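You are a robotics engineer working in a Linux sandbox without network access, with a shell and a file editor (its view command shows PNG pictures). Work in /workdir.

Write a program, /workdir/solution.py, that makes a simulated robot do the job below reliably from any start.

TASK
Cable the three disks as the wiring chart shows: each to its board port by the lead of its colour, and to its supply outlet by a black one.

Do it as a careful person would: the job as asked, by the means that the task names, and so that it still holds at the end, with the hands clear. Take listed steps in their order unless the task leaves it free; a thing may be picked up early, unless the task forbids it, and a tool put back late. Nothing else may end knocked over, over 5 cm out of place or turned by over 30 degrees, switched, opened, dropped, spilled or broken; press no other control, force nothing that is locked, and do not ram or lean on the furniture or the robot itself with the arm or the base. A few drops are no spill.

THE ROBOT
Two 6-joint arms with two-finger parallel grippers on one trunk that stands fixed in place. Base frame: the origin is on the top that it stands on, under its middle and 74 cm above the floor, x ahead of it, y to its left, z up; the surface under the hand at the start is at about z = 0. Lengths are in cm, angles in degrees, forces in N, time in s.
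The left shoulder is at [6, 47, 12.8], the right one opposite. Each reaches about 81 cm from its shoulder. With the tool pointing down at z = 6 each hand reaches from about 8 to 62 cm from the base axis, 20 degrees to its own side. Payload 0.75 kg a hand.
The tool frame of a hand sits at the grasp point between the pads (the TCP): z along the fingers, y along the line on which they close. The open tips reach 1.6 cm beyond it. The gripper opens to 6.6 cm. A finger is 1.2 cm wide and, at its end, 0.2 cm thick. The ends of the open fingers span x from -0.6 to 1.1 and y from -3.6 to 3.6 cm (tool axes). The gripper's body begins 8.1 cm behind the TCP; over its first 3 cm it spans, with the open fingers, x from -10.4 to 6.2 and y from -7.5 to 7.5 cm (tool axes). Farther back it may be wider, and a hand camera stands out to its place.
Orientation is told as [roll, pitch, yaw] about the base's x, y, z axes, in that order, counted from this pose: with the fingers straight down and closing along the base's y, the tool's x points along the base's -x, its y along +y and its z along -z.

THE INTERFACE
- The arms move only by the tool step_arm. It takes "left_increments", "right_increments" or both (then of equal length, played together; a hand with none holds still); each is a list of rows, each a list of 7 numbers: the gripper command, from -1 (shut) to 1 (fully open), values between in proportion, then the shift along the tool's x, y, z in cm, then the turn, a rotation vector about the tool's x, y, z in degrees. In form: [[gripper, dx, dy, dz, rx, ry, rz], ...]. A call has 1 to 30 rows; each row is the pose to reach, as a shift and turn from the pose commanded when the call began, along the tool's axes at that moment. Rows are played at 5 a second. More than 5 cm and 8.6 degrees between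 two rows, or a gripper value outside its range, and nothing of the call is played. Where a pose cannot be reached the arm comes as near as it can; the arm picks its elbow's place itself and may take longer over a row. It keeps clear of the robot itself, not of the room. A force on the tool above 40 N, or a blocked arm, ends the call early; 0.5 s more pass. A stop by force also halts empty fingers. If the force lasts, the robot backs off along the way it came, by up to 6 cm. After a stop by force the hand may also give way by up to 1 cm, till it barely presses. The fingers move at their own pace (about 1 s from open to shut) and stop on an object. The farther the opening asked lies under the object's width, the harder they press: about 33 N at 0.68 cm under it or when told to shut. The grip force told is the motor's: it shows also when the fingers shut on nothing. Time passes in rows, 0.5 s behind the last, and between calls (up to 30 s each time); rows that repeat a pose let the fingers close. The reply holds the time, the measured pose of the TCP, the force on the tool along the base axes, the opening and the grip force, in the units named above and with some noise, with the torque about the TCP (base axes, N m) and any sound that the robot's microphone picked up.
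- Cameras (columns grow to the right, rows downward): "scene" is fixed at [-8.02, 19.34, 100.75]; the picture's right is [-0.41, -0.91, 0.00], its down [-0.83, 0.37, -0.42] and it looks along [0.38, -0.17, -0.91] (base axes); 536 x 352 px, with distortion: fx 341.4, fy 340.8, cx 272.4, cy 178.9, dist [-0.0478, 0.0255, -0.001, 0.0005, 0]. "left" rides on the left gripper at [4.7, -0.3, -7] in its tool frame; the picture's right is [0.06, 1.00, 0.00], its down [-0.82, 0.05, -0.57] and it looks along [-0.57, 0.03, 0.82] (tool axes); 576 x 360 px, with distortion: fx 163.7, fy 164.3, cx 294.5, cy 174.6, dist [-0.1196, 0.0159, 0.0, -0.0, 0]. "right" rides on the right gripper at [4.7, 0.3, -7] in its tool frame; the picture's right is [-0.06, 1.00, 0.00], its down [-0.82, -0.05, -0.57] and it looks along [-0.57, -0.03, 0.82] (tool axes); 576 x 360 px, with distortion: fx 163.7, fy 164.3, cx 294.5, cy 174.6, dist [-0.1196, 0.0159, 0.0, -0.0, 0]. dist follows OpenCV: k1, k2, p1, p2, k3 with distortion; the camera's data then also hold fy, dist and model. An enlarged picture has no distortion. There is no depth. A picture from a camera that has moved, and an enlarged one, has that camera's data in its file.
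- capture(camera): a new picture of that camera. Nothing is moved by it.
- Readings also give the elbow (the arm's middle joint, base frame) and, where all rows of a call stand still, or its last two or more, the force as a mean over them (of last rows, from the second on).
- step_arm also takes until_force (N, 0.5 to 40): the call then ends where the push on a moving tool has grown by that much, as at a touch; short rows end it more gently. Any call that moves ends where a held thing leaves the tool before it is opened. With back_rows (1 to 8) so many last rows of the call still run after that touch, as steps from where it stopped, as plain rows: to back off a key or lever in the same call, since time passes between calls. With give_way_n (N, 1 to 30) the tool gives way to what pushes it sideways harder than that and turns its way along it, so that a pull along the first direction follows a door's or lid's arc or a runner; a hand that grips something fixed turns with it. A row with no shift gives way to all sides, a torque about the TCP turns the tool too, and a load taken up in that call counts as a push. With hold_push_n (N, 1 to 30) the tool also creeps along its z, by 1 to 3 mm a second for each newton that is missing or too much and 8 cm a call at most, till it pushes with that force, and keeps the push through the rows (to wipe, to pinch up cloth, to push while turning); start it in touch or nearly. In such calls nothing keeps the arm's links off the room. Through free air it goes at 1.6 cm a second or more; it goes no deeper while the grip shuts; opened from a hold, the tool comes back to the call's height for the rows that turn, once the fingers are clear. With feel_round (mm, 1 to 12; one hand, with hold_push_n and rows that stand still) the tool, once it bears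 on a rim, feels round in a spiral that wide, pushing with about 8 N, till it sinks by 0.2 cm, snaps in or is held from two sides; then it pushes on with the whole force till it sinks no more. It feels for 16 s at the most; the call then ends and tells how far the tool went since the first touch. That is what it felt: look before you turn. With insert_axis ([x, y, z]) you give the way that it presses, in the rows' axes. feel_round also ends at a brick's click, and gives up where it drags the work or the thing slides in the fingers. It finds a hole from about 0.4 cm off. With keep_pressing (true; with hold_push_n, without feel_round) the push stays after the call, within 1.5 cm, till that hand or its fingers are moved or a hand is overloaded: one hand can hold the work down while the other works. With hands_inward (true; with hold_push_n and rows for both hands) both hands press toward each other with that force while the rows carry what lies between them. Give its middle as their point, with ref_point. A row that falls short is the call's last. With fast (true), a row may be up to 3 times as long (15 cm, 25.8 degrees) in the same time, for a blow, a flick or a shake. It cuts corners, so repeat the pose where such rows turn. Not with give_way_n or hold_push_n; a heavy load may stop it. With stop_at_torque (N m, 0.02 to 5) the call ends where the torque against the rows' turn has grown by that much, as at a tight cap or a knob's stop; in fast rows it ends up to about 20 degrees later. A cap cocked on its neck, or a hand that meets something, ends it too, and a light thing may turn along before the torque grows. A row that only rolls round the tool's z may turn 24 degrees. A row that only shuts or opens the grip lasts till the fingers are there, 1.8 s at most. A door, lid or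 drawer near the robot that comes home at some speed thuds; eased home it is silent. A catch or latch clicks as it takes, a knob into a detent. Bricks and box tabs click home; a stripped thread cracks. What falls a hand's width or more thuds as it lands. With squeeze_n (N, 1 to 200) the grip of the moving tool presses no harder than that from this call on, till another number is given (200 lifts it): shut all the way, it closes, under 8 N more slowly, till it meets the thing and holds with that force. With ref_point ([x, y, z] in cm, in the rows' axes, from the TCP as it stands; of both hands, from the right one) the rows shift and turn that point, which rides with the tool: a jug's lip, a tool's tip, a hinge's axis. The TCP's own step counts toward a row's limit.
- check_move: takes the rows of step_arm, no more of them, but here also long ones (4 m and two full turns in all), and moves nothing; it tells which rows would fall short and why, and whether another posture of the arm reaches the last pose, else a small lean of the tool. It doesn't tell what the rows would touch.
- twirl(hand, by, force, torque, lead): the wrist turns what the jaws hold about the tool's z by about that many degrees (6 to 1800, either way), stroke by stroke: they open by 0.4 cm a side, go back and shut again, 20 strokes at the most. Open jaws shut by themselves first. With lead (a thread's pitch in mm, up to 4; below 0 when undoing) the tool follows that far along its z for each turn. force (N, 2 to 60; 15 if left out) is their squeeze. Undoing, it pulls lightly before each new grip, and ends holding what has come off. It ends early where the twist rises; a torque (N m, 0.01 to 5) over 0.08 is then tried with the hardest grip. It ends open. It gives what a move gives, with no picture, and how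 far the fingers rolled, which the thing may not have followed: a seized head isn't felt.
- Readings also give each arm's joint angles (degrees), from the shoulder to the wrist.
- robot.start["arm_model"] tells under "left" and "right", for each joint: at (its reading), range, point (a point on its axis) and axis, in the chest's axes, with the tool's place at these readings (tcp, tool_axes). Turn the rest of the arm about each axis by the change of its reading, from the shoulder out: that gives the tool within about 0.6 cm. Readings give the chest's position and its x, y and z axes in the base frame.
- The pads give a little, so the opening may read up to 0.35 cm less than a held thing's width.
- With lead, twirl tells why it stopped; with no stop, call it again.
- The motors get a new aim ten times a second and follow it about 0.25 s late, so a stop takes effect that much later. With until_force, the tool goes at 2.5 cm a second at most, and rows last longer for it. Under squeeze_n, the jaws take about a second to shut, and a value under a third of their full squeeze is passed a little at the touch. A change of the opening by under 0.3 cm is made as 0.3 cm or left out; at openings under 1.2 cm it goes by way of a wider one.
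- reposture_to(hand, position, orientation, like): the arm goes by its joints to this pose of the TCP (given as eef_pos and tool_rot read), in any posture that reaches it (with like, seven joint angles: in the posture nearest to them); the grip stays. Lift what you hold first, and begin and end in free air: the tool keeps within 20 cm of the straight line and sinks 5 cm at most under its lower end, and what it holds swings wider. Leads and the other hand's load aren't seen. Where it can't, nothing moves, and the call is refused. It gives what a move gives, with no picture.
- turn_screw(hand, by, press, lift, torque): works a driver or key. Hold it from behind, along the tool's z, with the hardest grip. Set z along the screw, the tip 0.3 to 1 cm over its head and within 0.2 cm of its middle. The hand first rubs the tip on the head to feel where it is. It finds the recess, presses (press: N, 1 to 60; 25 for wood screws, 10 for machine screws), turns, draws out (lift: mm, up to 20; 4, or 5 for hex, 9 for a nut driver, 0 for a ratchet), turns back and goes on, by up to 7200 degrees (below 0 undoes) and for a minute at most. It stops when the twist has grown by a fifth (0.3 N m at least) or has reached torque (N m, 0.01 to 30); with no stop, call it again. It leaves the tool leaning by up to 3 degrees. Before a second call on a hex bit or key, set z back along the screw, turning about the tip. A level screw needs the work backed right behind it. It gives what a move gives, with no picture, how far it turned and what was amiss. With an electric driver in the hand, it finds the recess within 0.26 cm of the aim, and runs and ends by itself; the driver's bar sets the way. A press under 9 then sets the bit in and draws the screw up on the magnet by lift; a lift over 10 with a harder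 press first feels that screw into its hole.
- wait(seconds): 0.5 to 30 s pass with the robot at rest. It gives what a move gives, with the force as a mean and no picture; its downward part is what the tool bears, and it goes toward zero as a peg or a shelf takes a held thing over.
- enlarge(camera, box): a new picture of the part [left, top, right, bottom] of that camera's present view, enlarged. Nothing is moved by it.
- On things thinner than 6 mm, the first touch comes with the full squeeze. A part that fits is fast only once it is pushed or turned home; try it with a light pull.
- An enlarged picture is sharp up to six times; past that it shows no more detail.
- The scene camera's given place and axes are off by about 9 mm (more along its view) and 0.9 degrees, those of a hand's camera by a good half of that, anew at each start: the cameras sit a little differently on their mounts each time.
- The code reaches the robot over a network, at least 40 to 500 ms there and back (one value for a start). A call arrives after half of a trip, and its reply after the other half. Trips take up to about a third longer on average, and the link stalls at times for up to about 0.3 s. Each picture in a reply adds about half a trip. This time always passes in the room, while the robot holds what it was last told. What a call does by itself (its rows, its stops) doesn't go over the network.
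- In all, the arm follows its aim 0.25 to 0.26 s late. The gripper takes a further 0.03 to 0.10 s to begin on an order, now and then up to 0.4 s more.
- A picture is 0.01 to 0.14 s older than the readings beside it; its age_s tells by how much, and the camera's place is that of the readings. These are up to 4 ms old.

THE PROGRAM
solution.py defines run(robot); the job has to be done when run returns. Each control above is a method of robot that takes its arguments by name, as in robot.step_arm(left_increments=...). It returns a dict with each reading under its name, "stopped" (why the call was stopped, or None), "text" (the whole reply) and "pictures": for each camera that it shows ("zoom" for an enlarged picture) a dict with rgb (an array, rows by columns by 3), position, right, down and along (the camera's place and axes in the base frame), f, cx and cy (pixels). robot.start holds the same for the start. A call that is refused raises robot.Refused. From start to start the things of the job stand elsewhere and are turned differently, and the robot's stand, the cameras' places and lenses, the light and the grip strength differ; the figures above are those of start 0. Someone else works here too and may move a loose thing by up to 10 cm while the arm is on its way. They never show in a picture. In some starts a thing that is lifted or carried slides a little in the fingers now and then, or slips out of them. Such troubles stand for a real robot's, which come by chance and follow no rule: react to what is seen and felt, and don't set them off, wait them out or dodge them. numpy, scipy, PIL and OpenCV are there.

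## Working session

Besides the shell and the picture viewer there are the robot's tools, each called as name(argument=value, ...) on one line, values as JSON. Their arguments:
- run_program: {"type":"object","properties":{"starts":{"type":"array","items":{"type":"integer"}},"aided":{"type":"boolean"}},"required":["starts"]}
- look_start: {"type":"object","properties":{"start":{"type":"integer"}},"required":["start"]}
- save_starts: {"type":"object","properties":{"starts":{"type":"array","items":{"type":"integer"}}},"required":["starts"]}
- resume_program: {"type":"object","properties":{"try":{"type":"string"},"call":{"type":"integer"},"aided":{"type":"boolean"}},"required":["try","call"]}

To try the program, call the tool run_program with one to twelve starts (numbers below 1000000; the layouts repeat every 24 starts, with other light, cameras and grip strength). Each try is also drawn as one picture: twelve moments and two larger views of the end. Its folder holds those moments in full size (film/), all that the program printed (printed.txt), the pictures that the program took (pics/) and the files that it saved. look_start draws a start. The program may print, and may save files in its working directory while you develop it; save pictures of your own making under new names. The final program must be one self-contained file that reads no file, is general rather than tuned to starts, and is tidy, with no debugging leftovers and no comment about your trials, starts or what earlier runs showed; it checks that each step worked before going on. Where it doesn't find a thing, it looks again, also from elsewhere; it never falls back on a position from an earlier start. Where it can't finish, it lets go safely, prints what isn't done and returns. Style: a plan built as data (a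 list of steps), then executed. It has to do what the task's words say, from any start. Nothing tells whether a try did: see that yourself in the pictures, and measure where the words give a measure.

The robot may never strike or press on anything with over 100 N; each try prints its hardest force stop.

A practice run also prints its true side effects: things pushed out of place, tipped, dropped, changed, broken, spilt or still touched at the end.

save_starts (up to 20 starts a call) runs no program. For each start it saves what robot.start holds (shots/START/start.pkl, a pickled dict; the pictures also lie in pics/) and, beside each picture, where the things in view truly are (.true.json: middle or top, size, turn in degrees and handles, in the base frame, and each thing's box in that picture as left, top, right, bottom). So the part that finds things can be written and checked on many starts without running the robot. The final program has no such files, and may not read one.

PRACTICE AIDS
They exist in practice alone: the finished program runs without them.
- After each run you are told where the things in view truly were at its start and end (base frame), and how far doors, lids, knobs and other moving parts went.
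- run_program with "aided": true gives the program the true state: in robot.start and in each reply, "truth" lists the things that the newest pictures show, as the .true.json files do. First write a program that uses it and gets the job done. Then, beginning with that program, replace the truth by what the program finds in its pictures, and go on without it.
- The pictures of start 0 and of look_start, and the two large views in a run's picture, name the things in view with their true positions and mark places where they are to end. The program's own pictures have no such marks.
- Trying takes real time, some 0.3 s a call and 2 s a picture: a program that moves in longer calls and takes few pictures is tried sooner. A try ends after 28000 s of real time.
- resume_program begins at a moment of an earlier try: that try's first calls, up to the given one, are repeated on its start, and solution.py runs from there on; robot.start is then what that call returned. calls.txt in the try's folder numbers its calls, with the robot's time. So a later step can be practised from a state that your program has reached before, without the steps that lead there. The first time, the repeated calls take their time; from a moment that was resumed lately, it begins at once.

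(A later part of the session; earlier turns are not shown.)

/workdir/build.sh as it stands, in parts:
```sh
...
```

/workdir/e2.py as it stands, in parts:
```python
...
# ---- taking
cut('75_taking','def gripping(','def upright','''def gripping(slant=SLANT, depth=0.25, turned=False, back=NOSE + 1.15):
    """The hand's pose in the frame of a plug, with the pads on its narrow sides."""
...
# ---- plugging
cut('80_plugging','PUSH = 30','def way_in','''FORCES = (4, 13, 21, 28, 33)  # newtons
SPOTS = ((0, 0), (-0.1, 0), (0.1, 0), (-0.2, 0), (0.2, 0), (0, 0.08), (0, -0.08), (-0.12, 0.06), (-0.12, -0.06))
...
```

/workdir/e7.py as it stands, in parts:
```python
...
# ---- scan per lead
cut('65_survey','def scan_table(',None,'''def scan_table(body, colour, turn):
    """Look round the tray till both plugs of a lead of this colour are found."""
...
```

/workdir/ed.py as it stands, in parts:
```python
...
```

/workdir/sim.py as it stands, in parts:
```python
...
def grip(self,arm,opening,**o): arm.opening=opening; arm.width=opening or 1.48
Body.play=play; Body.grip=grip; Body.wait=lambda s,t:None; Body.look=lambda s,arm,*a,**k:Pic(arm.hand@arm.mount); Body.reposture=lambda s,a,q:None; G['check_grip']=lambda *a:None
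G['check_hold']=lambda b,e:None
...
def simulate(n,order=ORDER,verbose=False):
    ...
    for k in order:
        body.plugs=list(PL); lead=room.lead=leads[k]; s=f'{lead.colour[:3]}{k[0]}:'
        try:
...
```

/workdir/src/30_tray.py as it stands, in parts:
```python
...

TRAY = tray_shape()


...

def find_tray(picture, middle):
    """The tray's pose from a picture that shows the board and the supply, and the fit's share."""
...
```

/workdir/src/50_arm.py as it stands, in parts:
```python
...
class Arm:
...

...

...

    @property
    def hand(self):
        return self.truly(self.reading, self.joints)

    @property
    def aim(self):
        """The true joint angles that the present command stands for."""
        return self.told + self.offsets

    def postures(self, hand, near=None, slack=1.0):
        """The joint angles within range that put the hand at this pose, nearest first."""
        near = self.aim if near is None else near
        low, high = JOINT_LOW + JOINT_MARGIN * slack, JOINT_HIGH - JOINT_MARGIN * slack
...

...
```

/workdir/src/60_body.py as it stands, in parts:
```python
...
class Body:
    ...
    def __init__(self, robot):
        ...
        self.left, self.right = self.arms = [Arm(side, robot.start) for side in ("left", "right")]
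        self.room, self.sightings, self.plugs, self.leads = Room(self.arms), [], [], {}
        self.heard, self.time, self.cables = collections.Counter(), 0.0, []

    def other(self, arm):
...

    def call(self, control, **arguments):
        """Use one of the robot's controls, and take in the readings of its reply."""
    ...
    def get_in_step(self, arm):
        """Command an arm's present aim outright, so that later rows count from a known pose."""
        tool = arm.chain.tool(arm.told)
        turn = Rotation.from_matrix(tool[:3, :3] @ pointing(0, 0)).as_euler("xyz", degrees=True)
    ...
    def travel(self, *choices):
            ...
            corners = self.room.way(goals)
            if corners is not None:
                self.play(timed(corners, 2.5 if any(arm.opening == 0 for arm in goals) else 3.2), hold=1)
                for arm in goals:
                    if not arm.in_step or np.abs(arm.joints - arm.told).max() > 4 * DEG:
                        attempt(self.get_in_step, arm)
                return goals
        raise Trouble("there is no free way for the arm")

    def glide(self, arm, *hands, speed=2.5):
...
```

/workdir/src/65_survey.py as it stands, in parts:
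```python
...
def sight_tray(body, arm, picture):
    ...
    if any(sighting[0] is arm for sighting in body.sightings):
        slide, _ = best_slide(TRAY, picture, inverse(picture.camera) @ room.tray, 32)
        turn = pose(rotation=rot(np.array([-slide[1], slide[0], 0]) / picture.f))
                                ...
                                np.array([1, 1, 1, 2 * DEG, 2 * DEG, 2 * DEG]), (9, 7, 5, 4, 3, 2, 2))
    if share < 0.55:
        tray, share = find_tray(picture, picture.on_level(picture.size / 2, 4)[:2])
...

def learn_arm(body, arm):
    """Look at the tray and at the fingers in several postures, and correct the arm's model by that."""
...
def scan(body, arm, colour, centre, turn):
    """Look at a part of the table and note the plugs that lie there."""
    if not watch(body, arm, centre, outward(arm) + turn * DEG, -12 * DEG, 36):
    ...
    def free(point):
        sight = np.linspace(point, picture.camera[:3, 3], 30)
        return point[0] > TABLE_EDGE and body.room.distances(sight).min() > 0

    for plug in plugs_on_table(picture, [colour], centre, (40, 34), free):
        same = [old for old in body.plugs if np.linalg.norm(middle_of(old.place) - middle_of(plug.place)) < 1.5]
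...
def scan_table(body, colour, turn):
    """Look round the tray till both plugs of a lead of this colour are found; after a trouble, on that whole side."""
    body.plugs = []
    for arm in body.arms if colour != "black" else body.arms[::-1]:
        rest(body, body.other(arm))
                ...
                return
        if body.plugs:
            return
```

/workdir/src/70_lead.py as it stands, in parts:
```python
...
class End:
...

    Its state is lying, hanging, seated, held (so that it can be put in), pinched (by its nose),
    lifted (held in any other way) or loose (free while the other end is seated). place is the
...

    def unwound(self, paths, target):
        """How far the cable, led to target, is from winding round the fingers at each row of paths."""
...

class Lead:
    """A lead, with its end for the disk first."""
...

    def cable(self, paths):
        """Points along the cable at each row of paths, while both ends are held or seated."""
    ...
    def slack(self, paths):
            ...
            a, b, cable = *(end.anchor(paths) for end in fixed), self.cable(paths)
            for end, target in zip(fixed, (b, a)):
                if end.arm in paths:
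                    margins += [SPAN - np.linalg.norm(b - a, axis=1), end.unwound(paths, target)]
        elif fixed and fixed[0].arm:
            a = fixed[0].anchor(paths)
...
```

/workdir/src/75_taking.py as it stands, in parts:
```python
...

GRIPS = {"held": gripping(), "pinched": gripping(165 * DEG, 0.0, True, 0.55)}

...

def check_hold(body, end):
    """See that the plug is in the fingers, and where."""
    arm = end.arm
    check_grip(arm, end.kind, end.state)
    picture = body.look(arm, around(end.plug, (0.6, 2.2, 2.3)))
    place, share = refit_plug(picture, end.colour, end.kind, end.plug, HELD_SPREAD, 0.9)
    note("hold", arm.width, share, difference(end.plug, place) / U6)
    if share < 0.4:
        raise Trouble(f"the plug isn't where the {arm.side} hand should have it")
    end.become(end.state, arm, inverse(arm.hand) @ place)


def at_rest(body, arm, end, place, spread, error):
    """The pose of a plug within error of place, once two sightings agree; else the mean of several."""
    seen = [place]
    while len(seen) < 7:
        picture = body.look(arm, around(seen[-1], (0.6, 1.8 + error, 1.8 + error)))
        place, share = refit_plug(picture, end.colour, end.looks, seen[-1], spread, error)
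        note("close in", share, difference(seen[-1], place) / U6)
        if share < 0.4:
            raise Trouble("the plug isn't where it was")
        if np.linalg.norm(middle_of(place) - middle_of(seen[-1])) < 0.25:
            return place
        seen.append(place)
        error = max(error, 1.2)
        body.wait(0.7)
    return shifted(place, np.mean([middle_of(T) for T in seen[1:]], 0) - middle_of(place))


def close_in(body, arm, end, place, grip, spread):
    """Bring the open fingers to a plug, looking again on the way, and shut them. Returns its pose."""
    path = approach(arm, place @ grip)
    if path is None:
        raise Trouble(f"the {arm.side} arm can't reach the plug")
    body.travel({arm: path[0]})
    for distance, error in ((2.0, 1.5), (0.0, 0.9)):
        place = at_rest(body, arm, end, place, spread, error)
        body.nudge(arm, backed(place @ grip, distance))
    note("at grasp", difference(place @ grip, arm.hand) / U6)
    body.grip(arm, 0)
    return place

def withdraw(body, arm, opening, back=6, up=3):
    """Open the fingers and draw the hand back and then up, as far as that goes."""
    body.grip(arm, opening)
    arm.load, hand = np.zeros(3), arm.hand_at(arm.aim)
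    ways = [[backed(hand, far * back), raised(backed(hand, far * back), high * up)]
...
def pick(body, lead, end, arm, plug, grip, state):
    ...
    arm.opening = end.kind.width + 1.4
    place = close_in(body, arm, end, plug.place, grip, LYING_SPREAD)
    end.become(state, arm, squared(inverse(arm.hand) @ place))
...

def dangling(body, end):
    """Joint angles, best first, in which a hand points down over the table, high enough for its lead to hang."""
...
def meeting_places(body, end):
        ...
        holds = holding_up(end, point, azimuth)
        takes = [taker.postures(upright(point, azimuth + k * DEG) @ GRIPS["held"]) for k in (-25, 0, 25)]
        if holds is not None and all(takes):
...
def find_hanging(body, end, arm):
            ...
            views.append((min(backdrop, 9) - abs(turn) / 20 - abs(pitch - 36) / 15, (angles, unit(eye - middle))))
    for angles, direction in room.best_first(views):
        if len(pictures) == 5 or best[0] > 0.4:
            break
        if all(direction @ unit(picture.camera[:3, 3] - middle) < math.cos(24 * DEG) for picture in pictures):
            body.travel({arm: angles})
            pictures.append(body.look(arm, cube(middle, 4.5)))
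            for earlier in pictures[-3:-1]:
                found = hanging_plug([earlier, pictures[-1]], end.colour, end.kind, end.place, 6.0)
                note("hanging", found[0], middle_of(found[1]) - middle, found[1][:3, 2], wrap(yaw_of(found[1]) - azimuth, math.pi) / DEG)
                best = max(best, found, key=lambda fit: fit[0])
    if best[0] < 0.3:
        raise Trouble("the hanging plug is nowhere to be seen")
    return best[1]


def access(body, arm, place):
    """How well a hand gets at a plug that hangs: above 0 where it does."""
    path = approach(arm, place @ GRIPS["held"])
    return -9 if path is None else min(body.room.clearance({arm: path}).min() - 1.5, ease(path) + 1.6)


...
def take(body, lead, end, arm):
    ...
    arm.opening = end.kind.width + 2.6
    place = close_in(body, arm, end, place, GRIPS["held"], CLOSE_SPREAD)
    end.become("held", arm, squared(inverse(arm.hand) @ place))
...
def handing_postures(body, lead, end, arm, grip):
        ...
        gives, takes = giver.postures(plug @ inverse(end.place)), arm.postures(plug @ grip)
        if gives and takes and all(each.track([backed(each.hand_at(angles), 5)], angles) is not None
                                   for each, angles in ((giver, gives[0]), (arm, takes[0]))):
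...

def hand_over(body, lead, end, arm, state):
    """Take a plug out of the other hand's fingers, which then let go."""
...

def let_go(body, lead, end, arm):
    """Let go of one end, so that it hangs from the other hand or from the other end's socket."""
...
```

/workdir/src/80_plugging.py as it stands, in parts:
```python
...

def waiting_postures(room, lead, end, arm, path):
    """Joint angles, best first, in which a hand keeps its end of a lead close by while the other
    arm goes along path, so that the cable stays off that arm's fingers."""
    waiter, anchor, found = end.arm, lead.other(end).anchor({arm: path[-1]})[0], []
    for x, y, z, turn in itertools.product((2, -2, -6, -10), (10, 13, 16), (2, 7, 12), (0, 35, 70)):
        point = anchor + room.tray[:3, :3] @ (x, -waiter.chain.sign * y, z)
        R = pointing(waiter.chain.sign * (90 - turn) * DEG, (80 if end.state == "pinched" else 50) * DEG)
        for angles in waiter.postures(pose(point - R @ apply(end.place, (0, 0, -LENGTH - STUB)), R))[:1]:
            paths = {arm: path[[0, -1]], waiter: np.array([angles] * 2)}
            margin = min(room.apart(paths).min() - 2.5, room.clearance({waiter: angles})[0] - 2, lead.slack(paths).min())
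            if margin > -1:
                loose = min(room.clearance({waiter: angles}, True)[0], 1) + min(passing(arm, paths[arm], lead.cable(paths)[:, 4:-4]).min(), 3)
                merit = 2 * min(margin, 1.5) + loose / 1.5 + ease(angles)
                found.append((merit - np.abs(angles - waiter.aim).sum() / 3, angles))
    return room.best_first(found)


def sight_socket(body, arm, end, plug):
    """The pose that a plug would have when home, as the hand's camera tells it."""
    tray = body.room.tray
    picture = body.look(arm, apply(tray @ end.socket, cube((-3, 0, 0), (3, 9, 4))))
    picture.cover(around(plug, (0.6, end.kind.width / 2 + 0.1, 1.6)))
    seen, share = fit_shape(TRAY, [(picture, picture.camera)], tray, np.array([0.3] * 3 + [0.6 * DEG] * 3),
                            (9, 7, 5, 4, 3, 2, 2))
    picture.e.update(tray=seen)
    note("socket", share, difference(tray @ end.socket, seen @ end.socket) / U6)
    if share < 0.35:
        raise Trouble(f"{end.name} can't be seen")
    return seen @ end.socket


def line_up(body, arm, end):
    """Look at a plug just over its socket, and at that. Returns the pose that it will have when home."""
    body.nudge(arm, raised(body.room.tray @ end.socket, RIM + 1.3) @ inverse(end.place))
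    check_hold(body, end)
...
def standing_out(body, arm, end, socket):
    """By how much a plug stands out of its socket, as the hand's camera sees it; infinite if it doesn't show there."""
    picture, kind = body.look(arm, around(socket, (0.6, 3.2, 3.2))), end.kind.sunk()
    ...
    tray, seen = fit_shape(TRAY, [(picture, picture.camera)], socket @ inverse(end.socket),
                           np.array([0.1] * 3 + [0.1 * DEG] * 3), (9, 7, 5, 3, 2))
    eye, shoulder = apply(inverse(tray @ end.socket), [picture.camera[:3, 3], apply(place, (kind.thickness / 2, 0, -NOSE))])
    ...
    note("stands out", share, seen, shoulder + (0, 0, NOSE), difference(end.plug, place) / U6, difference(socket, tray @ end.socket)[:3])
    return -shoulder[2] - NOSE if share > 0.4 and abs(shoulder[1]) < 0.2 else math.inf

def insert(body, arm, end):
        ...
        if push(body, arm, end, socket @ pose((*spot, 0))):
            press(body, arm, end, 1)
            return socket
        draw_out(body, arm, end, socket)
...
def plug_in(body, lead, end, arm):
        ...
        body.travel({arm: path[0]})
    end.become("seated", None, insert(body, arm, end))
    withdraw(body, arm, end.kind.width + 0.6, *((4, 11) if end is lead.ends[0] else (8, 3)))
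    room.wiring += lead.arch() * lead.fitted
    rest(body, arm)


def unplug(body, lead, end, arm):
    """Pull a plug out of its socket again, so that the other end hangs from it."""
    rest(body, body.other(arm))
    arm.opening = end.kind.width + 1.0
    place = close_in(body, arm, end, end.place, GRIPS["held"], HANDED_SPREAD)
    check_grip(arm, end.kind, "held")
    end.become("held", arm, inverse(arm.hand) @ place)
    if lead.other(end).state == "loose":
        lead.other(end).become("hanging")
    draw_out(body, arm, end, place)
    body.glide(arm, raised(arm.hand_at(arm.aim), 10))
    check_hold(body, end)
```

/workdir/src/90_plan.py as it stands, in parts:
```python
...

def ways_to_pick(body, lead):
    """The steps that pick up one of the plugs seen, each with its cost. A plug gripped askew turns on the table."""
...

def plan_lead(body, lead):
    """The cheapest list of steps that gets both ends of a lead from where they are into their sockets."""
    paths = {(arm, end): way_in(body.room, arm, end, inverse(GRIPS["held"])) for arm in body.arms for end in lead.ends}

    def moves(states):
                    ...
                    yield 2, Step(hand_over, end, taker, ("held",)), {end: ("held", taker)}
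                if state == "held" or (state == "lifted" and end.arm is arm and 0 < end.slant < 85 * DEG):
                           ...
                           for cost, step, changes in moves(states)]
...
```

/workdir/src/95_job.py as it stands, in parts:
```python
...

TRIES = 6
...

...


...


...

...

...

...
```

```bash
cd /workdir && export OMP_NUM_THREADS=1 && cat > e9.py <<'E'
from ed import *
sub('60_body','''            if corners is not None:
                self.play(timed(corners, 2.5 if any(arm.opening == 0 for arm in goals) else 3.2), hold=1)
                for arm in goals:
                    if not arm.in_step or np.abs(arm.joints - arm.told).max() > 4 * DEG:
                        attempt(self.get_in_step, arm)
                return goals
''','''            if corners is not None:
                for arm in goals:
                    attempt(self.get_in_step, arm)
                self.play(timed(corners, 2.5 if any(arm.opening == 0 for arm in goals) else 3.2), hold=1)
                for arm in goals:
                    attempt(self.get_in_step, arm)
                return goals
''')
sub('60_body','''        """Command an arm's present aim outright, so that later rows count from a known pose."""
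''','''        """If need be, command an arm's present aim outright, so that later rows count from a known pose."""
        if arm.in_step and np.abs(arm.joints - arm.told).max() < 4 * DEG:
            return
        note("RESYNC", arm.side, arm.in_step, (arm.told / DEG).round(), ((arm.joints - arm.told) / DEG).round())
''')

# ---- survey
sub('30_tray','def find_tray(','''def refit_tray(picture, tray, shift, angle):
    """The pose of a tray that is within about this shift and angle of a pose, and the fit's share."""
    slide, _ = best_slide(TRAY, picture, inverse(picture.camera) @ tray, 32)
    turn = picture.camera @ pose(rotation=rot(np.array([-slide[1], slide[0], 0]) / picture.f)) @ inverse(picture.camera)
    centre = picture.on_level(picture.size / 2, 5)
    return fit_shape(TRAY, [(picture, picture.camera)], shifted(tray, apply(turn, centre) - centre),
                     np.array([shift] * 3 + [angle] * 3), TRAY_REACHES)


def find_tray(''')
sub('30_tray','TRAY = tray_shape()\n','TRAY, TRAY_REACHES = tray_shape(), (9, 7, 5, 4, 3, 2, 2)\n')
cut('65_survey','        slide, _ = best_slide(TRAY','    if share < 0.55:','''        tray, share = refit_tray(picture, room.tray, 1.0, 2 * DEG)
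''')
sub('65_survey','def learn_arm(','''def follow_tray(body, arm):
    """Look at the tray and, if it has been moved, take up its new place. Returns by how much it has."""
    room = body.room
    picture = body.look(arm, tray_points(room.tray))
    seen, share = refit_tray(picture, room.tray, 1.0, 2 * DEG)
    picture.e.update(tray=seen, given=room.tray)
    if share < 0.5:
        seen, share = max((seen, share), find_tray(picture, room.tray[:2, 3]), key=lambda fit: fit[1])
    move = pose((*apply(seen, (0, 0, 6))[:2], room.tray[2, 3]), rot_z(yaw_of(seen))) @ inverse(room.tray)
    corners = tray_points(room.tray)
    shift = np.linalg.norm(apply(move, corners) - corners, axis=1).max()
    note("tray", share, shift)
    if share < 0.5 or shift < 0.8:
        return 0.0
    room.tray = move @ room.tray
    for end in body.seated():
        end.place = move @ end.place
    return shift


def learn_arm(''')
sub('60_body','    def call(self','''    def seated(self):
        return [end for lead in self.leads.values() for end in lead.ends if end.state == "seated"]

    def call(self''')
sub('65_survey','note the plugs that lie there','note the plugs and cables that lie there')
sub('65_survey','body.room.distances(sight).min() > 0\n','body.room.distances(sight, True).min() > 0\n')
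sub('65_survey','''    for plug in plugs_on_table(picture, [colour], centre, (40, 34), free):''','''    body.cables += cables_on_table(picture, colour, centre, (40, 34), free)
    for plug in plugs_on_table(picture, [colour], centre, (40, 34), free):''')
sub('65_survey','    body.plugs = []\n','    body.plugs, body.cables = [], []\n')
sub('65_survey','''        if body.plugs:
            return''','''        if len(body.plugs) > 1:
            return''')

# ---- lead
cut('70_lead','    def unwound(','class Lead','''    def unwound(self, paths, target, cone=52):
        """How far the cable, led to target, is from winding round the fingers at each row of paths,
        and from the cone of so many degrees that the hand takes up behind them."""
        _, _, tcp, R = self.arm.chain.links(np.atleast_2d(paths.get(self.arm, self.arm.aim)))
        away = ((target - tcp)[:, None] @ R)[:, 0] * (np.sign(self.slant), 1, 1)
        away /= np.linalg.norm(away, axis=1, keepdims=True) + 1e-6
        winding = rot_y(np.linspace(abs(self.slant) + 12 * DEG, 162 * DEG, 6))[:, :, 2]
        return np.minimum(np.arccos((away @ winding.T).max(1)) / DEG - 32, np.arccos(-away[:, 2]) / DEG - cone) / 5


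''')
cut('70_lead','            for end, target in zip(fixed, (b, a)):','        elif fixed and','''            if any(end.arm in paths for end in fixed):
                span = np.linalg.norm(b - a, axis=1)
                margins += [SPAN - span, span - 7] + [end.unwound(paths, target, 60) for end, target in zip(fixed, (b, a)) if end.arm]
''')
cut('70_lead','''    @property
    def looks''','''    @property
    def slant''','')
sub('70_lead','pinched (by its nose)','pinched (from its nose\'s side)')

# ---- taking
T='75_taking'
sub(T,'GRIPS = {"held": gripping(), "pinched": gripping(165 * DEG, 0.0, True, 0.55)}','GRIP = gripping()')
cut(T,'def check_hold(','def withdraw(','''def check_hold(body, end):
    """See that the plug is in the fingers, and where. It may have slid or swivelled between the pads."""
    arm = end.arm
    check_grip(arm, end.kind, end.state)
    picture = body.look(arm, around(end.plug, (0.6, 2.2, 2.3)))
    place, share = refit_plug(picture, end.colour, end.kind, end.plug, HELD_SPREAD, 0.9)
    pivot = arm.hand @ pose((0, 0, TIP - 0.3))
    for angle in (25, -25, 50, -50, 75, -75) * (share < 0.7):
        guess = pivot @ pose(rotation=rot_y(angle * DEG)) @ inverse(pivot) @ end.plug
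        swivelled, better = refit_plug(picture, end.colour, end.kind, guess, HELD_SPREAD, 0.5)
        if better - 0.15 > share:
            place, share = swivelled, better - 0.15
    note("hold", arm.width, share, difference(end.plug, place) / U6, apply(inverse(place) @ arm.hand, (0, 0, TIP)))
    if share < 0.4:
        raise Trouble(f"the plug isn't where the {arm.side} hand should have it")
    end.become(end.state, arm, inverse(arm.hand) @ place)


def at_rest(body, arm, end, place, error, spread=CLOSE_SPREAD):
    """The pose of a plug within error of place, once two sightings agree; else the mean of several."""
    seen = [place]
    for _ in range(6):
        picture = body.look(arm, around(seen[-1], (0.6, 1.8 + error, 1.8 + error)))
        place, share = refit_plug(picture, end.colour, end.kind, seen[-1], spread, error)
        note("close in", share, difference(seen[-1], place) / U6)
        if share < 0.4:
            raise Trouble("the plug isn't where it was")
        if np.linalg.norm(middle_of(place) - middle_of(seen[-1])) < 0.25:
            return place
        seen.append(place)
        error = max(error, 1.2)
        body.wait(0.7)
    return shifted(place, np.mean([middle_of(T) for T in seen[1:]], 0) - middle_of(place))


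def on_table(body, arm, end, place, error):
    """The pose of a plug that lies within error of place, no lower than the table allows."""
    place = at_rest(body, arm, end, place, error, LYING_SPREAD)
    lowest = end.kind.thickness / 2 - 0.1 + 0.05 * (body.room.doubt % 4)
    return raised(place, max(lowest - middle_of(place)[2], 0))


def in_other_hand(body, arm, end, place, error):
    """The pose of a plug that the other hand holds out; where it doesn't show clearly, as that hand has seen it."""
    picture = body.look(arm, around(place, (0.6, 1.8 + error, 1.8 + error)))
    seen, share = refit_plug(picture, end.colour, end.kind, place, HANDED_SPREAD, 0.6)
    note("close in", share, difference(place, seen) / U6)
    return seen if share > 0.5 and np.linalg.norm(middle_of(seen) - middle_of(end.plug)) < 0.9 else place


def close_in(body, arm, end, place, grip, locate):
    """Bring the open fingers to a plug, which locate finds again on the way, and shut them. Returns its pose."""
    path = approach(arm, place @ grip)
    if path is None:
        raise Trouble(f"the {arm.side} arm can't reach the plug")
    body.travel({arm: path[0]})
    for distance, error in ((2.0, 1.5), (0.5, 0.9)):
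        place = locate(body, arm, end, place, error)
        body.nudge(arm, backed(place @ grip, distance))
    body.nudge(arm, place @ grip, speed=0.4)
    note("at grasp", difference(place @ grip, arm.hand) / U6, arm.force)
    body.grip(arm, 0)
    return place


''')
sub(T,'''    body.grip(arm, opening)
    arm.load,''','''    body.grip(arm, opening)
    arm.load,''')
sub(T,'plug.place, grip, LYING_SPREAD)','plug.place, grip, on_table)')
sub(T,'place, GRIPS["held"], CLOSE_SPREAD)','place, GRIP, at_rest)')
sub(T,'def dangling(','''def drag(body, lead, end, arm, hand, shift):
    """Draw a lead by its cable to where there is more room."""
    rest(body, body.other(arm))
    arm.opening = 2.6
    close_in(body, arm, end, hand, np.eye(4), lambda *_: hand)
    body.glide(arm, raised(hand, 3), raised(shifted(hand, shift), 3), raised(shifted(hand, shift), 1), speed=1.5)
    withdraw(body, arm, 2.6)


def dangling(''')
cut(T,'''    for angles, direction in room.best_first(views):''','def access(','''    for angles, direction in room.best_first(views):
        if len(pictures) == 6 or best[0] > 0.4:
            break
        if all(direction @ unit(picture.camera[:3, 3] - middle) < math.cos(24 * DEG) for picture in pictures):
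            half = 5 if len(pictures) < 3 else 8
            body.travel({arm: angles})
            pictures.append(body.look(arm, cube(middle, half)))
            space = grid(middle, [1.6 * half] * 3, half / 15)
            space = space[(space[:, 2] > 3) & (apply(inverse(room.tray), space)[:, 0] < -5)]
            for earlier in pictures[-3:-1]:
                found = hanging_plug([earlier, pictures[-1]], end.colour, end.kind, end.place, space)
                note("hanging", found[0], middle_of(found[1]) - middle, found[1][:3, 2], wrap(yaw_of(found[1]) - azimuth, math.pi) / DEG)
                best = max(best, found, key=lambda fit: fit[0])
            pictures[-1].e.update(hung=best[1], guess=end.place, colour=end.colour, hkind=end.kind.name)
    if best[0] < 0.27:
        raise Trouble("the hanging plug is nowhere to be seen")
    return max(best[1], best[1] @ HALF_TURN, key=lambda place: access(body, arm, place) + place[:3, 0] @ end.place[:3, 0])


''')
cut(T,'def hand_over(','def let_go(','''def second_grip(end, state):
    """The grip with which a hand takes a plug next to the fingers that have it."""
    backs = -apply(inverse(end.place), [(-0.55, 0, TIP), (0.55, 0, TIP)])[:, 2]
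    if state == "pinched":
        return gripping(165 * DEG, 0.0, True, np.clip(backs.min() - 0.38, 0.5, 1.5))
    return gripping(back=np.clip(backs.max() + 0.7, 1.95, 2.5))


def hand_over(body, lead, end, arm, state):
    """Take a plug out of the other hand's fingers, which then let go."""
    giver = end.arm
    rest(body, arm)
    attempt(check_hold, body, end)
    if (end.place @ second_grip(end, state))[2, 2] > math.cos(102 * DEG):
        end.place = end.place @ HALF_TURN
    body.travel(*({giver: angles} for angles in handing_postures(body, lead, end, arm, second_grip(end, state))[:5]))
    check_hold(body, end)
    note("handing", middle_of(end.plug), end.plug[:3, 2], giver.aim / DEG)
    if (end.place @ second_grip(end, state))[2, 2] > 0:
        raise Trouble("the plug has swivelled in the fingers")
    arm.opening = end.kind.width + 1.6
    place = close_in(body, arm, end, end.plug, second_grip(end, state), in_other_hand)
    note("against giver", difference(end.plug, place) / U6, arm.width)
    check_grip(arm, end.kind, state)
    end.become(state, arm, squared(inverse(arm.hand) @ place))
    withdraw(body, giver, end.kind.width + 1.6)
    check_hold(body, end)
    rest(body, giver)


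''')
sub(T,'GRIPS["held"]','GRIP')
sub(T,'angles), 5)], angles)','angles), 6)], angles)')

# ---- plugging
P='80_plugging'
cut(P,'def waiting_postures(','def line_up(','''def waiting_postures(room, lead, end, arm, path):
    """Joint angles, best first, in which a hand keeps its end of a lead to the side while the other
    arm goes along path, so that the cable hangs short and ahead of that arm's hand."""
    waiter, anchor, found = end.arm, lead.other(end).anchor({arm: path[-1]})[0], []
    for x, y, z, turn, pitch in itertools.product((4, 1, -2), (12, 15, 18), (4, 8, 12, 15), (0, 35, 70),
                                                  (85, 60) if end.state == "pinched" else (50, 70)):
        point = anchor + room.tray[:3, :3] @ (x, -waiter.chain.sign * y, z)
        R = pointing(waiter.chain.sign * (90 - turn) * DEG, pitch * DEG)
        for angles in waiter.postures(pose(point - R @ apply(end.place, (0, 0, -LENGTH - STUB)), R))[:1]:
            paths = {arm: path[[0, -1]], waiter: np.array([angles] * 2)}
            margin = min(room.apart(paths).min() - 2.5, room.clearance({waiter: angles})[0] - 2, lead.slack(paths).min())
            if margin > -1:
                merit = 3 * min(margin, 0.7) + min(room.clearance({waiter: angles}, True)[0], 1) / 1.5 + ease(angles)
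                merit += min(x, 1) / 3 + math.hypot(y, z - 6) / 4
                found.append((merit - np.abs(angles - waiter.aim).sum() / 3, angles))
    return room.best_first(found)


def sight_socket(body, arm, end, plug, error=0.3):
    """The pose that a plug would have when home, as the hand's camera tells it."""
    tray = body.room.tray
    picture = body.look(arm, apply(tray @ end.socket, cube((-3, 0, 0), (3, 9, 4))))
    picture.cover(around(plug, (0.6, end.kind.width / 2 + 0.1, 1.6)))
    seen, share = fit_shape(TRAY, [(picture, picture.camera)], tray, np.array([error] * 3 + [0.6 * DEG] * 3), TRAY_REACHES)
    if share < 0.55:
        seen, share = max((seen, share), refit_tray(picture, tray, 0.5, DEG), key=lambda fit: fit[1])
    picture.e.update(tray=seen)
    note("socket", share, difference(tray @ end.socket, seen @ end.socket) / U6)
    if share < 0.35:
        raise Trouble(f"{end.name} can't be seen")
    return seen @ end.socket


''')
sub(P,'''    """By how much a plug stands out of its socket, as the hand's camera sees it; infinite if it doesn't show there."""''',
'''    """By how much a plug stands out of its socket, as the hand's camera sees it. Where that can't be
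    measured, the less it shows there the more it is taken to stand out."""''')
sub(P,'np.array([0.1] * 3 + [0.1 * DEG] * 3), (9, 7, 5, 3, 2))','np.array([0.3] * 3 + [0.3 * DEG] * 3), (14, *TRAY_REACHES))')
sub(P,'if share > 0.4 and abs(shoulder[1]) < 0.2 else math.inf','if share > 0.5 and abs(shoulder[1]) < 0.2 else 0.9 - 0.8 * share')
sub(P,'''            press(body, arm, end, 1)
''','''            attempt(press, body, arm, end, 1)
''')
sub(P,'''    end.become("seated", None, insert(body, arm, end))
    withdraw(body, arm, end.kind.width + 0.6, *((4, 11) if end is lead.ends[0] else (8, 3)))
    room.wiring += lead.arch() * lead.fitted
''','''    note("above", [(each.state, apply(inverse(room.tray), each.anchor({})[0])) for each in lead.ends])
    if follow_tray(body, arm) > 2:
        raise Trouble("the tray has been moved")
    end.become("seated", None, insert(body, arm, end))
    room.wiring += lead.arch() * lead.fitted
    withdraw(body, arm, end.kind.width + 0.6, *((4, 11) if end is lead.ends[0] else (8, 3)))
''')
cut(P,'def unplug(',None,'''def unplug(body, lead, end, arm):
    """Pull a plug out of its socket again and lift it, so that the other end hangs from it.

    The hand comes down from above, so that the cable doesn't get to lie on it."""
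    room = body.room
    rest(body, body.other(arm))
    arm.opening = end.kind.width + 1.0
    path = way_in(room, arm, end, inverse(backed(GRIP, 3)))
    if path is None:
        raise Trouble(f"the {arm.side} arm can't reach {end.name}")
    body.travel({arm: path[0]})
    if follow_tray(body, arm) > 2:
        raise Trouble("the tray has been moved")
    body.nudge(arm, backed(room.tray @ end.socket @ GRIP, 3))
    place = sight_socket(body, arm, end, end.place)
    for distance in (1.5, 0.5, 0):
        body.nudge(arm, backed(place @ GRIP, distance), speed=0.6)
    body.grip(arm, 0)
    check_grip(arm, end.kind, "held")
    end.become("held", arm, inverse(arm.hand) @ place)
    if not attempt(draw_out, body, arm, end, place) and body.heard["snap"] - body.heard["pop"] > len(body.seated()):
        end.become("seated", None, place)
        raise Trouble(f"the plug is still in {end.name}")
    lead.other(end).become("hanging")
    hand, back = raised(arm.hand_at(arm.aim), 8), -room.tray[:3, 0]
    carry(body, arm, ([hand, shifted(hand, UP * (height - hand[2, 3]) + back * shift)]
                      for height, shift in itertools.product((48, 40, 32, 24), (6, 12, 18))))
    check_hold(body, end)


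''')

# ---- plan
Q='90_plan'
sub(Q,'GRIPS["held"]','GRIP')
cut(Q,'def ways_to_pick(','def plan_lead(','''def room_on_table(room, arm, path, opening):
    """By how much an open hand that goes along path keeps clear of the things on the table."""
    centres, radii = spheres(arm, path, opening)
    return (room.distances(centres, True) - radii).min() if (centres[..., 2] - radii).min() > -0.4 else -1.0


def ways_to_pick(body, lead):
    """The steps that pick up one of the plugs seen, each with its cost. A plug gripped askew turns on the table."""
    room = body.room
    for plug, arm, (slant, turned), skew in itertools.product(body.plugs, body.arms, TABLE_GRIPS, (0, 16, -16)):
        square = gripping(slant * DEG, plug.kind.thickness / 2 - 0.07 - 0.52 * abs(math.cos(slant * DEG)), turned, 2.2)
        grip = pose(PADS, rot((skew * DEG, 0, 0))) @ pose(-PADS) @ square
        path = approach(arm, plug.place @ grip)
        if path is None or arm.track([raised(plug.place @ grip, 5)], path[-1]) is None:
            continue
        margin = room_on_table(room, arm, path, plug.kind.width + 1.4)
        cost = 5 + abs(slant - 50) / 40 + abs(skew) / 10 - ease(path) - min(margin, 3) / 2 - 3 * min(plug.score, 0.6)
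        for end in lead.ends:
            if end.kind is plug.kind and margin > 0.5:
                usable = not turned and slant < 70 and way_in(room, arm, end, inverse(square)) is not None
                yield room.vaguely(cost), Step(pick, end, arm, (plug, grip, "held" if usable else "lifted"))


def ways_to_drag(body, lead):
    """The steps, best first, that draw one of the cables seen into the open."""
    room, found = body.room, []
    for (point, azimuth), arm, turn in itertools.product(body.cables, body.arms, (0, math.pi)):
        hand = pose((*point[:2], TIP), pointing(azimuth + turn, 0))
        path = approach(arm, hand)
        if path is None or room_on_table(room, arm, path, 2.6) < 0.5:
            continue
        for shift in (12 * heading(k * 45 * DEG) for k in range(8)):
            way, goal = arm.track([raised(hand, 3), raised(shifted(hand, shift), 3)], path[-1]), point + shift
            if way is not None and room_on_table(room, arm, way, 2.6) > 0.5:
                merit = min(room.distances(goal), goal[0] - TABLE_EDGE - 3, 42 - np.linalg.norm(goal - room.tray[:3, 3]), 14)
                found.append(((merit - min(room.distances(point), 8) / 2) / 2, Step(drag, lead.ends[0], arm, (hand, shift))))
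    return room.best_first(found)


''')
sub(Q,'0 < end.slant < 85 * DEG','abs(end.slant) < 95 * DEG')
sub(Q,'''    """The cheapest list of steps that gets both ends of a lead from where they are into their sockets."""''','''    """The cheapest list of steps that gets both ends of a lead from where they are into their sockets.

    A lead whose plugs can't be got at on the table is first drawn elsewhere."""''')
sub(Q,'''    raise Trouble("there is no way to fit it")''','''    steps = ways_to_drag(body, lead)[:1] if lead.lying else []
    if not steps:
        raise Trouble("there is no way to fit it")
    return steps''')
sub('70_lead','''    def cable(self''','''    @property
    def lying(self):
        return all(end.state == "lying" for end in self.ends)

    def settle(self):
        """Give each end that is neither held nor seated the state that follows from the other end's."""
        for end in self.ends:
            other = self.other(end)
            if not (end.arm or end.state == "seated"):
                end.become("hanging" if other.arm else "loose" if other.state == "seated" else "lying")

    def cable(self''')

# ---- job
J='95_job'
sub(J,'TRIES = 6\n','TRIES, PATIENCE = 9, 3000  # tries at one lead in a round; seconds after which nothing is tried again\n')
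cut(J,'def take_stock(','def survey(','''def take_stock(body, lead):
    """Find out what the hands still hold after a trouble. A plug that is felt but not seen is given up the third time."""
    body.wait(1)
    for end in lead.ends:
        if end.arm and not attempt(check_hold, body, end):
            lead.failures[end] += 1
            if lead.failures[end] > 2 or not attempt(check_grip, end.arm, end.kind, end.state):
                lead.failures[end] = 0
                end.become("hanging")
        elif end.state == "held" and not well_held(end):
            end.state = "lifted"
    lead.settle()
    for arm in body.arms:
        if all(end.arm is not arm for end in lead.ends):
            free_hand(body, arm)


def put_down(body, lead):
    """Lay down whatever the hands hold of a lead; one that hangs free is laid out along the table."""
    for end in lead.ends:
        arm = end.arm
        if arm and lead.other(end).state != "hanging":
            attempt(let_go, body, lead, end, arm)
        elif arm and attempt(body.travel, *({arm: angles} for angles in dangling(body, end))):
            hand = arm.hand_at(arm.aim)
            sides = sorted(np.arange(-24, 25, 6), key=lambda y: abs(abs(y - hand[1, 3]) - 20))
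            attempt(carry, body, arm, ([pose((hand[0, 3], y, z), hand[:3, :3])] for z in (6, 10, 15) for y in sides))
        if end.arm:
            end.become("hanging")
            free_hand(body, arm)
    lead.settle()


def fit_lead(body, key):
    """Get both ends of a lead into their sockets, planning anew after each trouble.

    Where one step fails again and again, the lead is laid down and begun afresh."""
    room, lead = body.room, body.leads[key]
    room.lead, room.wiring = lead, [box for other in body.leads.values() if other.fitted for box in other.arch()]
    for room.doubt in range(TRIES):
        if lead.fitted or (body.time > PATIENCE and lead.failures):
            break
        step = Step(scan_table, None, None)
        try:
            if lead.lying:
                scan_table(body, lead.colour, (0, 0, 35, -35)[room.doubt % 4])
            for step in plan_lead(body, lead):
                note(step.action.__name__.upper(), step.arm.side, step.end.name, len(LOG), clock()); TAG[0] = step.action.__name__
                step.action(body, lead, step.end, step.arm, *step.details)
                snapshot(body)
        except Trouble as trouble:
            print(f"{lead.name}: {trouble}")
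            snapshot(body, True)
            lead.failures[step[:3]] += 1
            take_stock(body, lead)
            if lead.failures[step[:3]] % 3 == 0 and all(end.state != "seated" for end in lead.ends):
                put_down(body, lead)
    put_down(body, lead)
    room.lead, room.doubt = None, 0


def inspect(body):
    """Look at each plug that was put in, to see that it is still home. One that isn't counts as loose again.

    For each plug that was heard to pop out unasked, one that looks doubtful does so too."""
    room, ends, doubts = body.room, body.seated(), collections.defaultdict(list)
    if body.heard == body.inspected:
        return
    TAG[0] = "inspect"
    for arm in body.arms:
        rest(body, body.other(arm))
        own = sorted((end for end in ends if (end.socket[1, 3] > 0) == (arm is body.left)), key=lambda end: tuple(end.socket[:2, 3]))
        for turn, end in itertools.product((15, 40, -10, 60), own):
            if min(doubts[end], default=1) > 0.15 and watch(
                    body, arm, middle_of(end.place), yaw_of(room.tray) + arm.chain.sign * turn * DEG, 52 * DEG, 22):
                doubts[end].append(standing_out(body, arm, end, room.tray @ end.socket))
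                note("INSPECT", end.name, len(LOG), doubts[end][-1])
    popped = len(ends) - body.heard["snap"] + body.heard["pop"]
    for rank, end in enumerate(sorted(ends, key=lambda end: -min(doubts[end], default=0))):
        if min(doubts[end], default=0) > (0.15 if rank < popped else 0.58):
            print(f"The plug has come out of {end.name}.")
            end.become("loose")
    for lead in body.leads.values():
        lead.settle()
    body.heard["pop"] = body.heard["snap"] - len(body.seated())
    body.inspected = body.heard.copy()


''')
sub(J,'JOB = [(survey,), *((fit_lead, key) for key in ORDER), (inspect,), (clear_hands,)]','''ROUND = [*((fit_lead, key) for key in ORDER), (inspect,)]  # later rounds do only what is left to do
JOB = [(survey,), *ROUND, *ROUND, *ROUND, (clear_hands,)]''')
sub('60_body','''        self.room, self.sightings, self.plugs, self.leads = Room(self.arms), [], [], {}
        self.heard, self.time, self.cables = collections.Counter(), 0.0, []
''','''        self.room, self.sightings, self.plugs, self.cables, self.leads = Room(self.arms), [], [], [], {}
        self.time, self.heard = 0.0, collections.Counter()
        self.inspected = self.heard.copy()  # what had been heard when the plugs were last looked over
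''')
E
python3 e9.py && ./build.sh && python3 - <<'E'
import pickle,glob
D=pickle.load(open('layouts.pkl','rb'))
for f in sorted(glob.glob('runs/02[2-9]*/log.pkl')):
    n=int(f.split('start')[1].split('/')[0])%24; o=pickle.load(open(f,'rb'))
    if o.get('layout') and n not in D: D[n]=o['layout']
pickle.dump(D,open('layouts.pkl','wb')); print({n:len(D[n][2]) for n in sorted(D)})
E
sed -i 's/Body.reposture=lambda s,a,q:None/Body.get_in_step=lambda s,a:setattr(a,"in_step",True); G["follow_tray"]=lambda *a:0/; s/body.plugs=list(PL); lead=room.lead=leads\[k\]/lead=room.lead=leads[k]; body.plugs=[p for p in PL if p.colour==lead.colour]/' sim.py
(timeout 500 python3 sim.py "(5,9,16)" v > s1.txt 2>&1 &  timeout 500 python3 sim.py "(10,12,14)" v > s2.txt 2>&1; wait); cat s1.txt s2.txt
```

```text
{1: 12, 2: 12, 3: 12, 4: 12, 5: 10, 6: 13, 7: 12, 8: 10, 9: 10, 10: 10, 11: 10, 12: 10, 14: 10, 16: 10, 21: 10}
5 [23.01 -6.41] 22s rows 2960 singular 27
   yel2: pick-l1 take-r0 plug-r0 plug-l1
   blu3: pick-l1 take-r0 plug-r0 plug-l1
   bla3: pick-r1 hand-l1 take-r0 plug-r0 hand-r1 plug-r1
   bla2: pick-r0 hand-l0 take-r1 plug-r1 hand-r0 plug-r0
   bla1: !!there is no way to fit it @plan_lead
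   red1: pick-l0 take-r1[5s] plug-l0 plug-r1
9 [29.4 -0.8] 19s rows 2639 singular 40
   yel2: pick-l0 take-r1 plug-l0 plug-r1
   blu3: pick-l1 take-r0 plug-r0 plug-l1
   bla3: pick-r1 hand-l1 take-r0 plug-r0 hand-r1 plug-r1
   bla2: pick-r1 take-l0 plug-l0 plug-r1
   bla1: !!there is no way to fit it @plan_lead
   red1: pick-l0 take-r1 plug-l0 plug-r1
16 [ 28.24 -26.62] 17s rows 2458 singular 31
   yel2: pick-l0 take-r1 let_-l0 hand-l1 take-r0 plug-r0 hand-r1 plug-r1
   blu3: pick-l0 take-r1 let_-l0 hand-l1 take-r0 plug-r0 hand-r1 plug-r1
   bla3: !!there is no way to fit it @plan_lead
   bla2: !!there is no way to fit it @plan_lead
   bla1: !!there is no way to fit it @plan_lead
   red1: pick-r1 hand-l1 take-r0 plug-r0 hand-r1 plug-r1
10 [32.59 -4.7 ] 15s rows 2691 singular 35
   yel2: pick-l1 take-r0 plug-r0 plug-l1
   blu3: pick-l1 take-r0 plug-r0 plug-l1
   bla3: pick-r1 hand-l1 take-r0 plug-r0 hand-r1 plug-r1
   bla2: pick-r1 hand-l1 take-r0 plug-r0 hand-r1 plug-r1
   bla1: !!there is no way to fit it @plan_lead
   red1: pick-l0 take-r1 plug-l0 plug-r1
12 [33.52 -6.96] 19s rows 2837 singular 30
   yel2: pick-l1 take-r0 plug-r0 plug-l1
   blu3: pick-l1 take-r0 plug-r0 plug-l1
   bla3: pick-r1 hand-l1 take-r0 plug-r0 hand-r1 plug-r1
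   bla2: pick-r1 hand-l1 take-r0 plug-r0 hand-r1 plug-r1
   bla1: !!there is no way to fit it @plan_lead
   red1: pick-l0 take-r1 plug-l0 plug-r1
14 [28.43  0.17] 18s rows 3013 singular 46
   yel2: pick-l0 take-r1 plug-l0 plug-r1
   blu3: pick-l1 take-r0 plug-r0 plug-l1
   bla3: pick-r1 hand-l1 take-r0 plug-r0 hand-r1 plug-r1
   bla2: pick-r1 take-l0 plug-l0 plug-r1
   bla1: !!there is no way to fit it @plan_lead
   red1: pick-l1 hand-r1 take-l0 plug-l0 hand-l1 plug-l1
```

```bash
cd /workdir && ls && wc -l src/*.py xlib.py wd.py sim.py && cat build.sh wd.py xlib.py
```

```text
__pycache__
armfit.py
ba0.py
ba1.pkl
ba1.py
ba2.pkl
ba2.py
build.sh
cal_all.pkl
dev.py
e1.py
e2.py
e3.py
e4.py
e5.py
e6.py
e7.py
e8.py
e9.py
ed.py
ff.py
geo.py
l4.sh
layouts.pkl
lg.sh
lib0.py
mont.py
nt.sh
pics
pv.py
runs
s1.txt
s2.txt
shots
sim.py
sn.sh
solution.py
sp.py
src
src_024
src_025
src_029
src_030
start0
t1.py
t10.py
t11.py
t12.py
t13.py
t14.py
t15.py
t16.py
t17.py
t18.py
t19.py
t2.py
t20.py
t21.py
t22.py
t23.py
t24.py
t25.py
t26.py
t27.py
t28.py
t29.py
t3.py
t30.py
t31.py
t32.py
t4.py
t5.py
t6.py
t7.py
t8.py
t9.py
traym.py
v
vw.py
wd.py
x1.py
x10.py
x2.py
x3.py
x4.py
x5.py
x6.py
x7.py
x8.py
x9.py
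xc.py
xlib.py
   172 src/10_geometry.py
   188 src/20_picture.py
    99 src/30_tray.py
   237 src/40_plug.py
    64 src/45_chart.py
   189 src/50_arm.py
   150 src/55_room.py
   160 src/60_body.py
   140 src/65_survey.py
   142 src/70_lead.py
   397 src/75_taking.py
   195 src/80_plugging.py
    94 src/90_plan.py
   129 src/95_job.py
    51 xlib.py
     8 wd.py
    59 sim.py
  2474 total
#!/bin/sh
# build.sh [experiment.py]: concatenates the sources (and an experiment that overrides run) to solution.py
cd /workdir; cat src/[0-9][0-9]_*.py "$@" > solution.py; python3 -m py_compile solution.py


import threading,os,_thread,sys
def watchdog(limit):
    def bark():
        threading.Event().wait(limit); sys.stdout.write('WATCHDOG\n'); sys.stdout.flush(); _thread.interrupt_main()
        threading.Event().wait(60); os._exit(1)
    threading.Thread(target=bark,daemon=True).start()


import pickle,time,os
np.set_printoptions(precision=2,suppress=True,linewidth=200)
LOG=[]; TAG=['']; NOW=[0.0]; BODY=[None]; T0=time.time()
U6=np.array([1,1,1,DEG,DEG,DEG])
def clock(): return f't={NOW[0]:.0f} real={time.time()-T0:.0f} cpu={time.process_time():.0f}'
_call=Body.call
def call(self,control,**a):
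    BODY[0]=self; r=_call(self,control,**a); NOW[0]=r.get('t',NOW[0]); self.last=r; CALLS[0]+=1
    for l in r['text'].split('\n'):
        if l.startswith('heard'): (note if l=='heard: snap' else print)(l,TAG[0])
    if NOW[0]>CAP: raise Enough
    return r
class Enough(BaseException): pass
CAP=2400
Body.call=call
_look=Body.look
def look(self,arm,*a,**k):
    p=_look(self,arm,*a,**k)
    LOG.append(dict(side=arm.side,reading=arm.reading,joints=arm.joints,width=arm.width,camera=p.camera,hand=arm.hand,t=NOW[0],
        data=dict(png=cv2.imencode('.png',np.asarray(p.rgb,np.uint8))[1],f=p.f,cx=p.centre[0],cy=p.centre[1]),covered=np.packbits(p.covered),tag=TAG[0],truth=self.last.get('truth')))
    p.e=LOG[-1]; return p
Body.look=look
LAY=[None]
def dump(body,name='log.pkl'):
    pickle.dump(dict(log=LOG,tray=body.room.tray,chart=body.room.chart,layout=LAY[0],arms={a.side:dict(offsets=a.offsets,bend=a.bend,mount=a.mount,given=a.given_mount) for a in body.arms}),open(name,'wb'))
NOTES=open('notes.txt','w'); _print=print; CALLS=[0]
def note(*a): _print(f'{NOW[0]:.0f}/{CALLS[0]}/{len(LOG)}',*[round(float(x),2) if isinstance(x,(float,np.floating)) else x for x in a],file=NOTES,flush=True)
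def print(*a): note('!!',*a); _print(f'{NOW[0]:.0f}',*[str(x).replace('the ','').replace(' socket of','')[:150] for x in a])
def snapshot(body):
    lens=body.robot.start['pictures']['scene']; p=apply(inverse(camera_pose(lens)),apply(body.room.tray,(-4,0,10))); u,v=p[:2]/p[2]*lens['f']+(lens['cx'],lens['cy'])
    u,v=np.clip(u,140,396),np.clip(v,92,260)
    r=body.robot.enlarge(camera='scene',box=[u-140,v-92,u+140,v+92]); CALLS[0]+=1
    cv2.imwrite(f'snap_{NOW[0]:04.0f}_{TAG[0]}.jpg',np.asarray(r['pictures']['zoom']['rgb'],np.uint8)[...,::-1])
    note('TRUTH',' '.join(t['name'][:3]+':'+','.join(f'{x:.0f}' if k<2 else f'{x:.1f}' for k,x in enumerate(apply(inverse(body.room.tray),t['centre']))) for t in r.get('truth') or [] if 'plug' in t['name']))
_refit=refit_plug
def refit_plug(picture,colour,kind,guess,spread,error):
    r=_refit(picture,colour,kind,guess,spread,error); picture.e.update(kind=kind.name,sunk=len(kind.outlines)==1,guess=guess,place=r[0],share=r[1],colour=colour); return r
_scan=scan_table
def scan_table(body,*a):
    TAG[0]='scan'; _scan(body,*a)
    note('SCAN',clock(),[(p.colour[:3]+p.kind.name[0],round(p.score,2),*middle_of(p.place)[:2].round().tolist()) for p in body.plugs])
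    if LAY[0] is None:
        LAY[0]=(body.room.tray,body.room.chart,[]); note('TRAY',body.room.tray[:3,3],yaw_of(body.room.tray)/DEG)
    LAY[0][2].extend((p.score,p.colour,p.kind.name,p.place) for p in body.plugs)
_run=run
def run(robot):
    try: _run(robot)
    except Enough: print('ENOUGH')
    finally: print('END',clock(),dict(BODY[0].heard)); dump(BODY[0])
```

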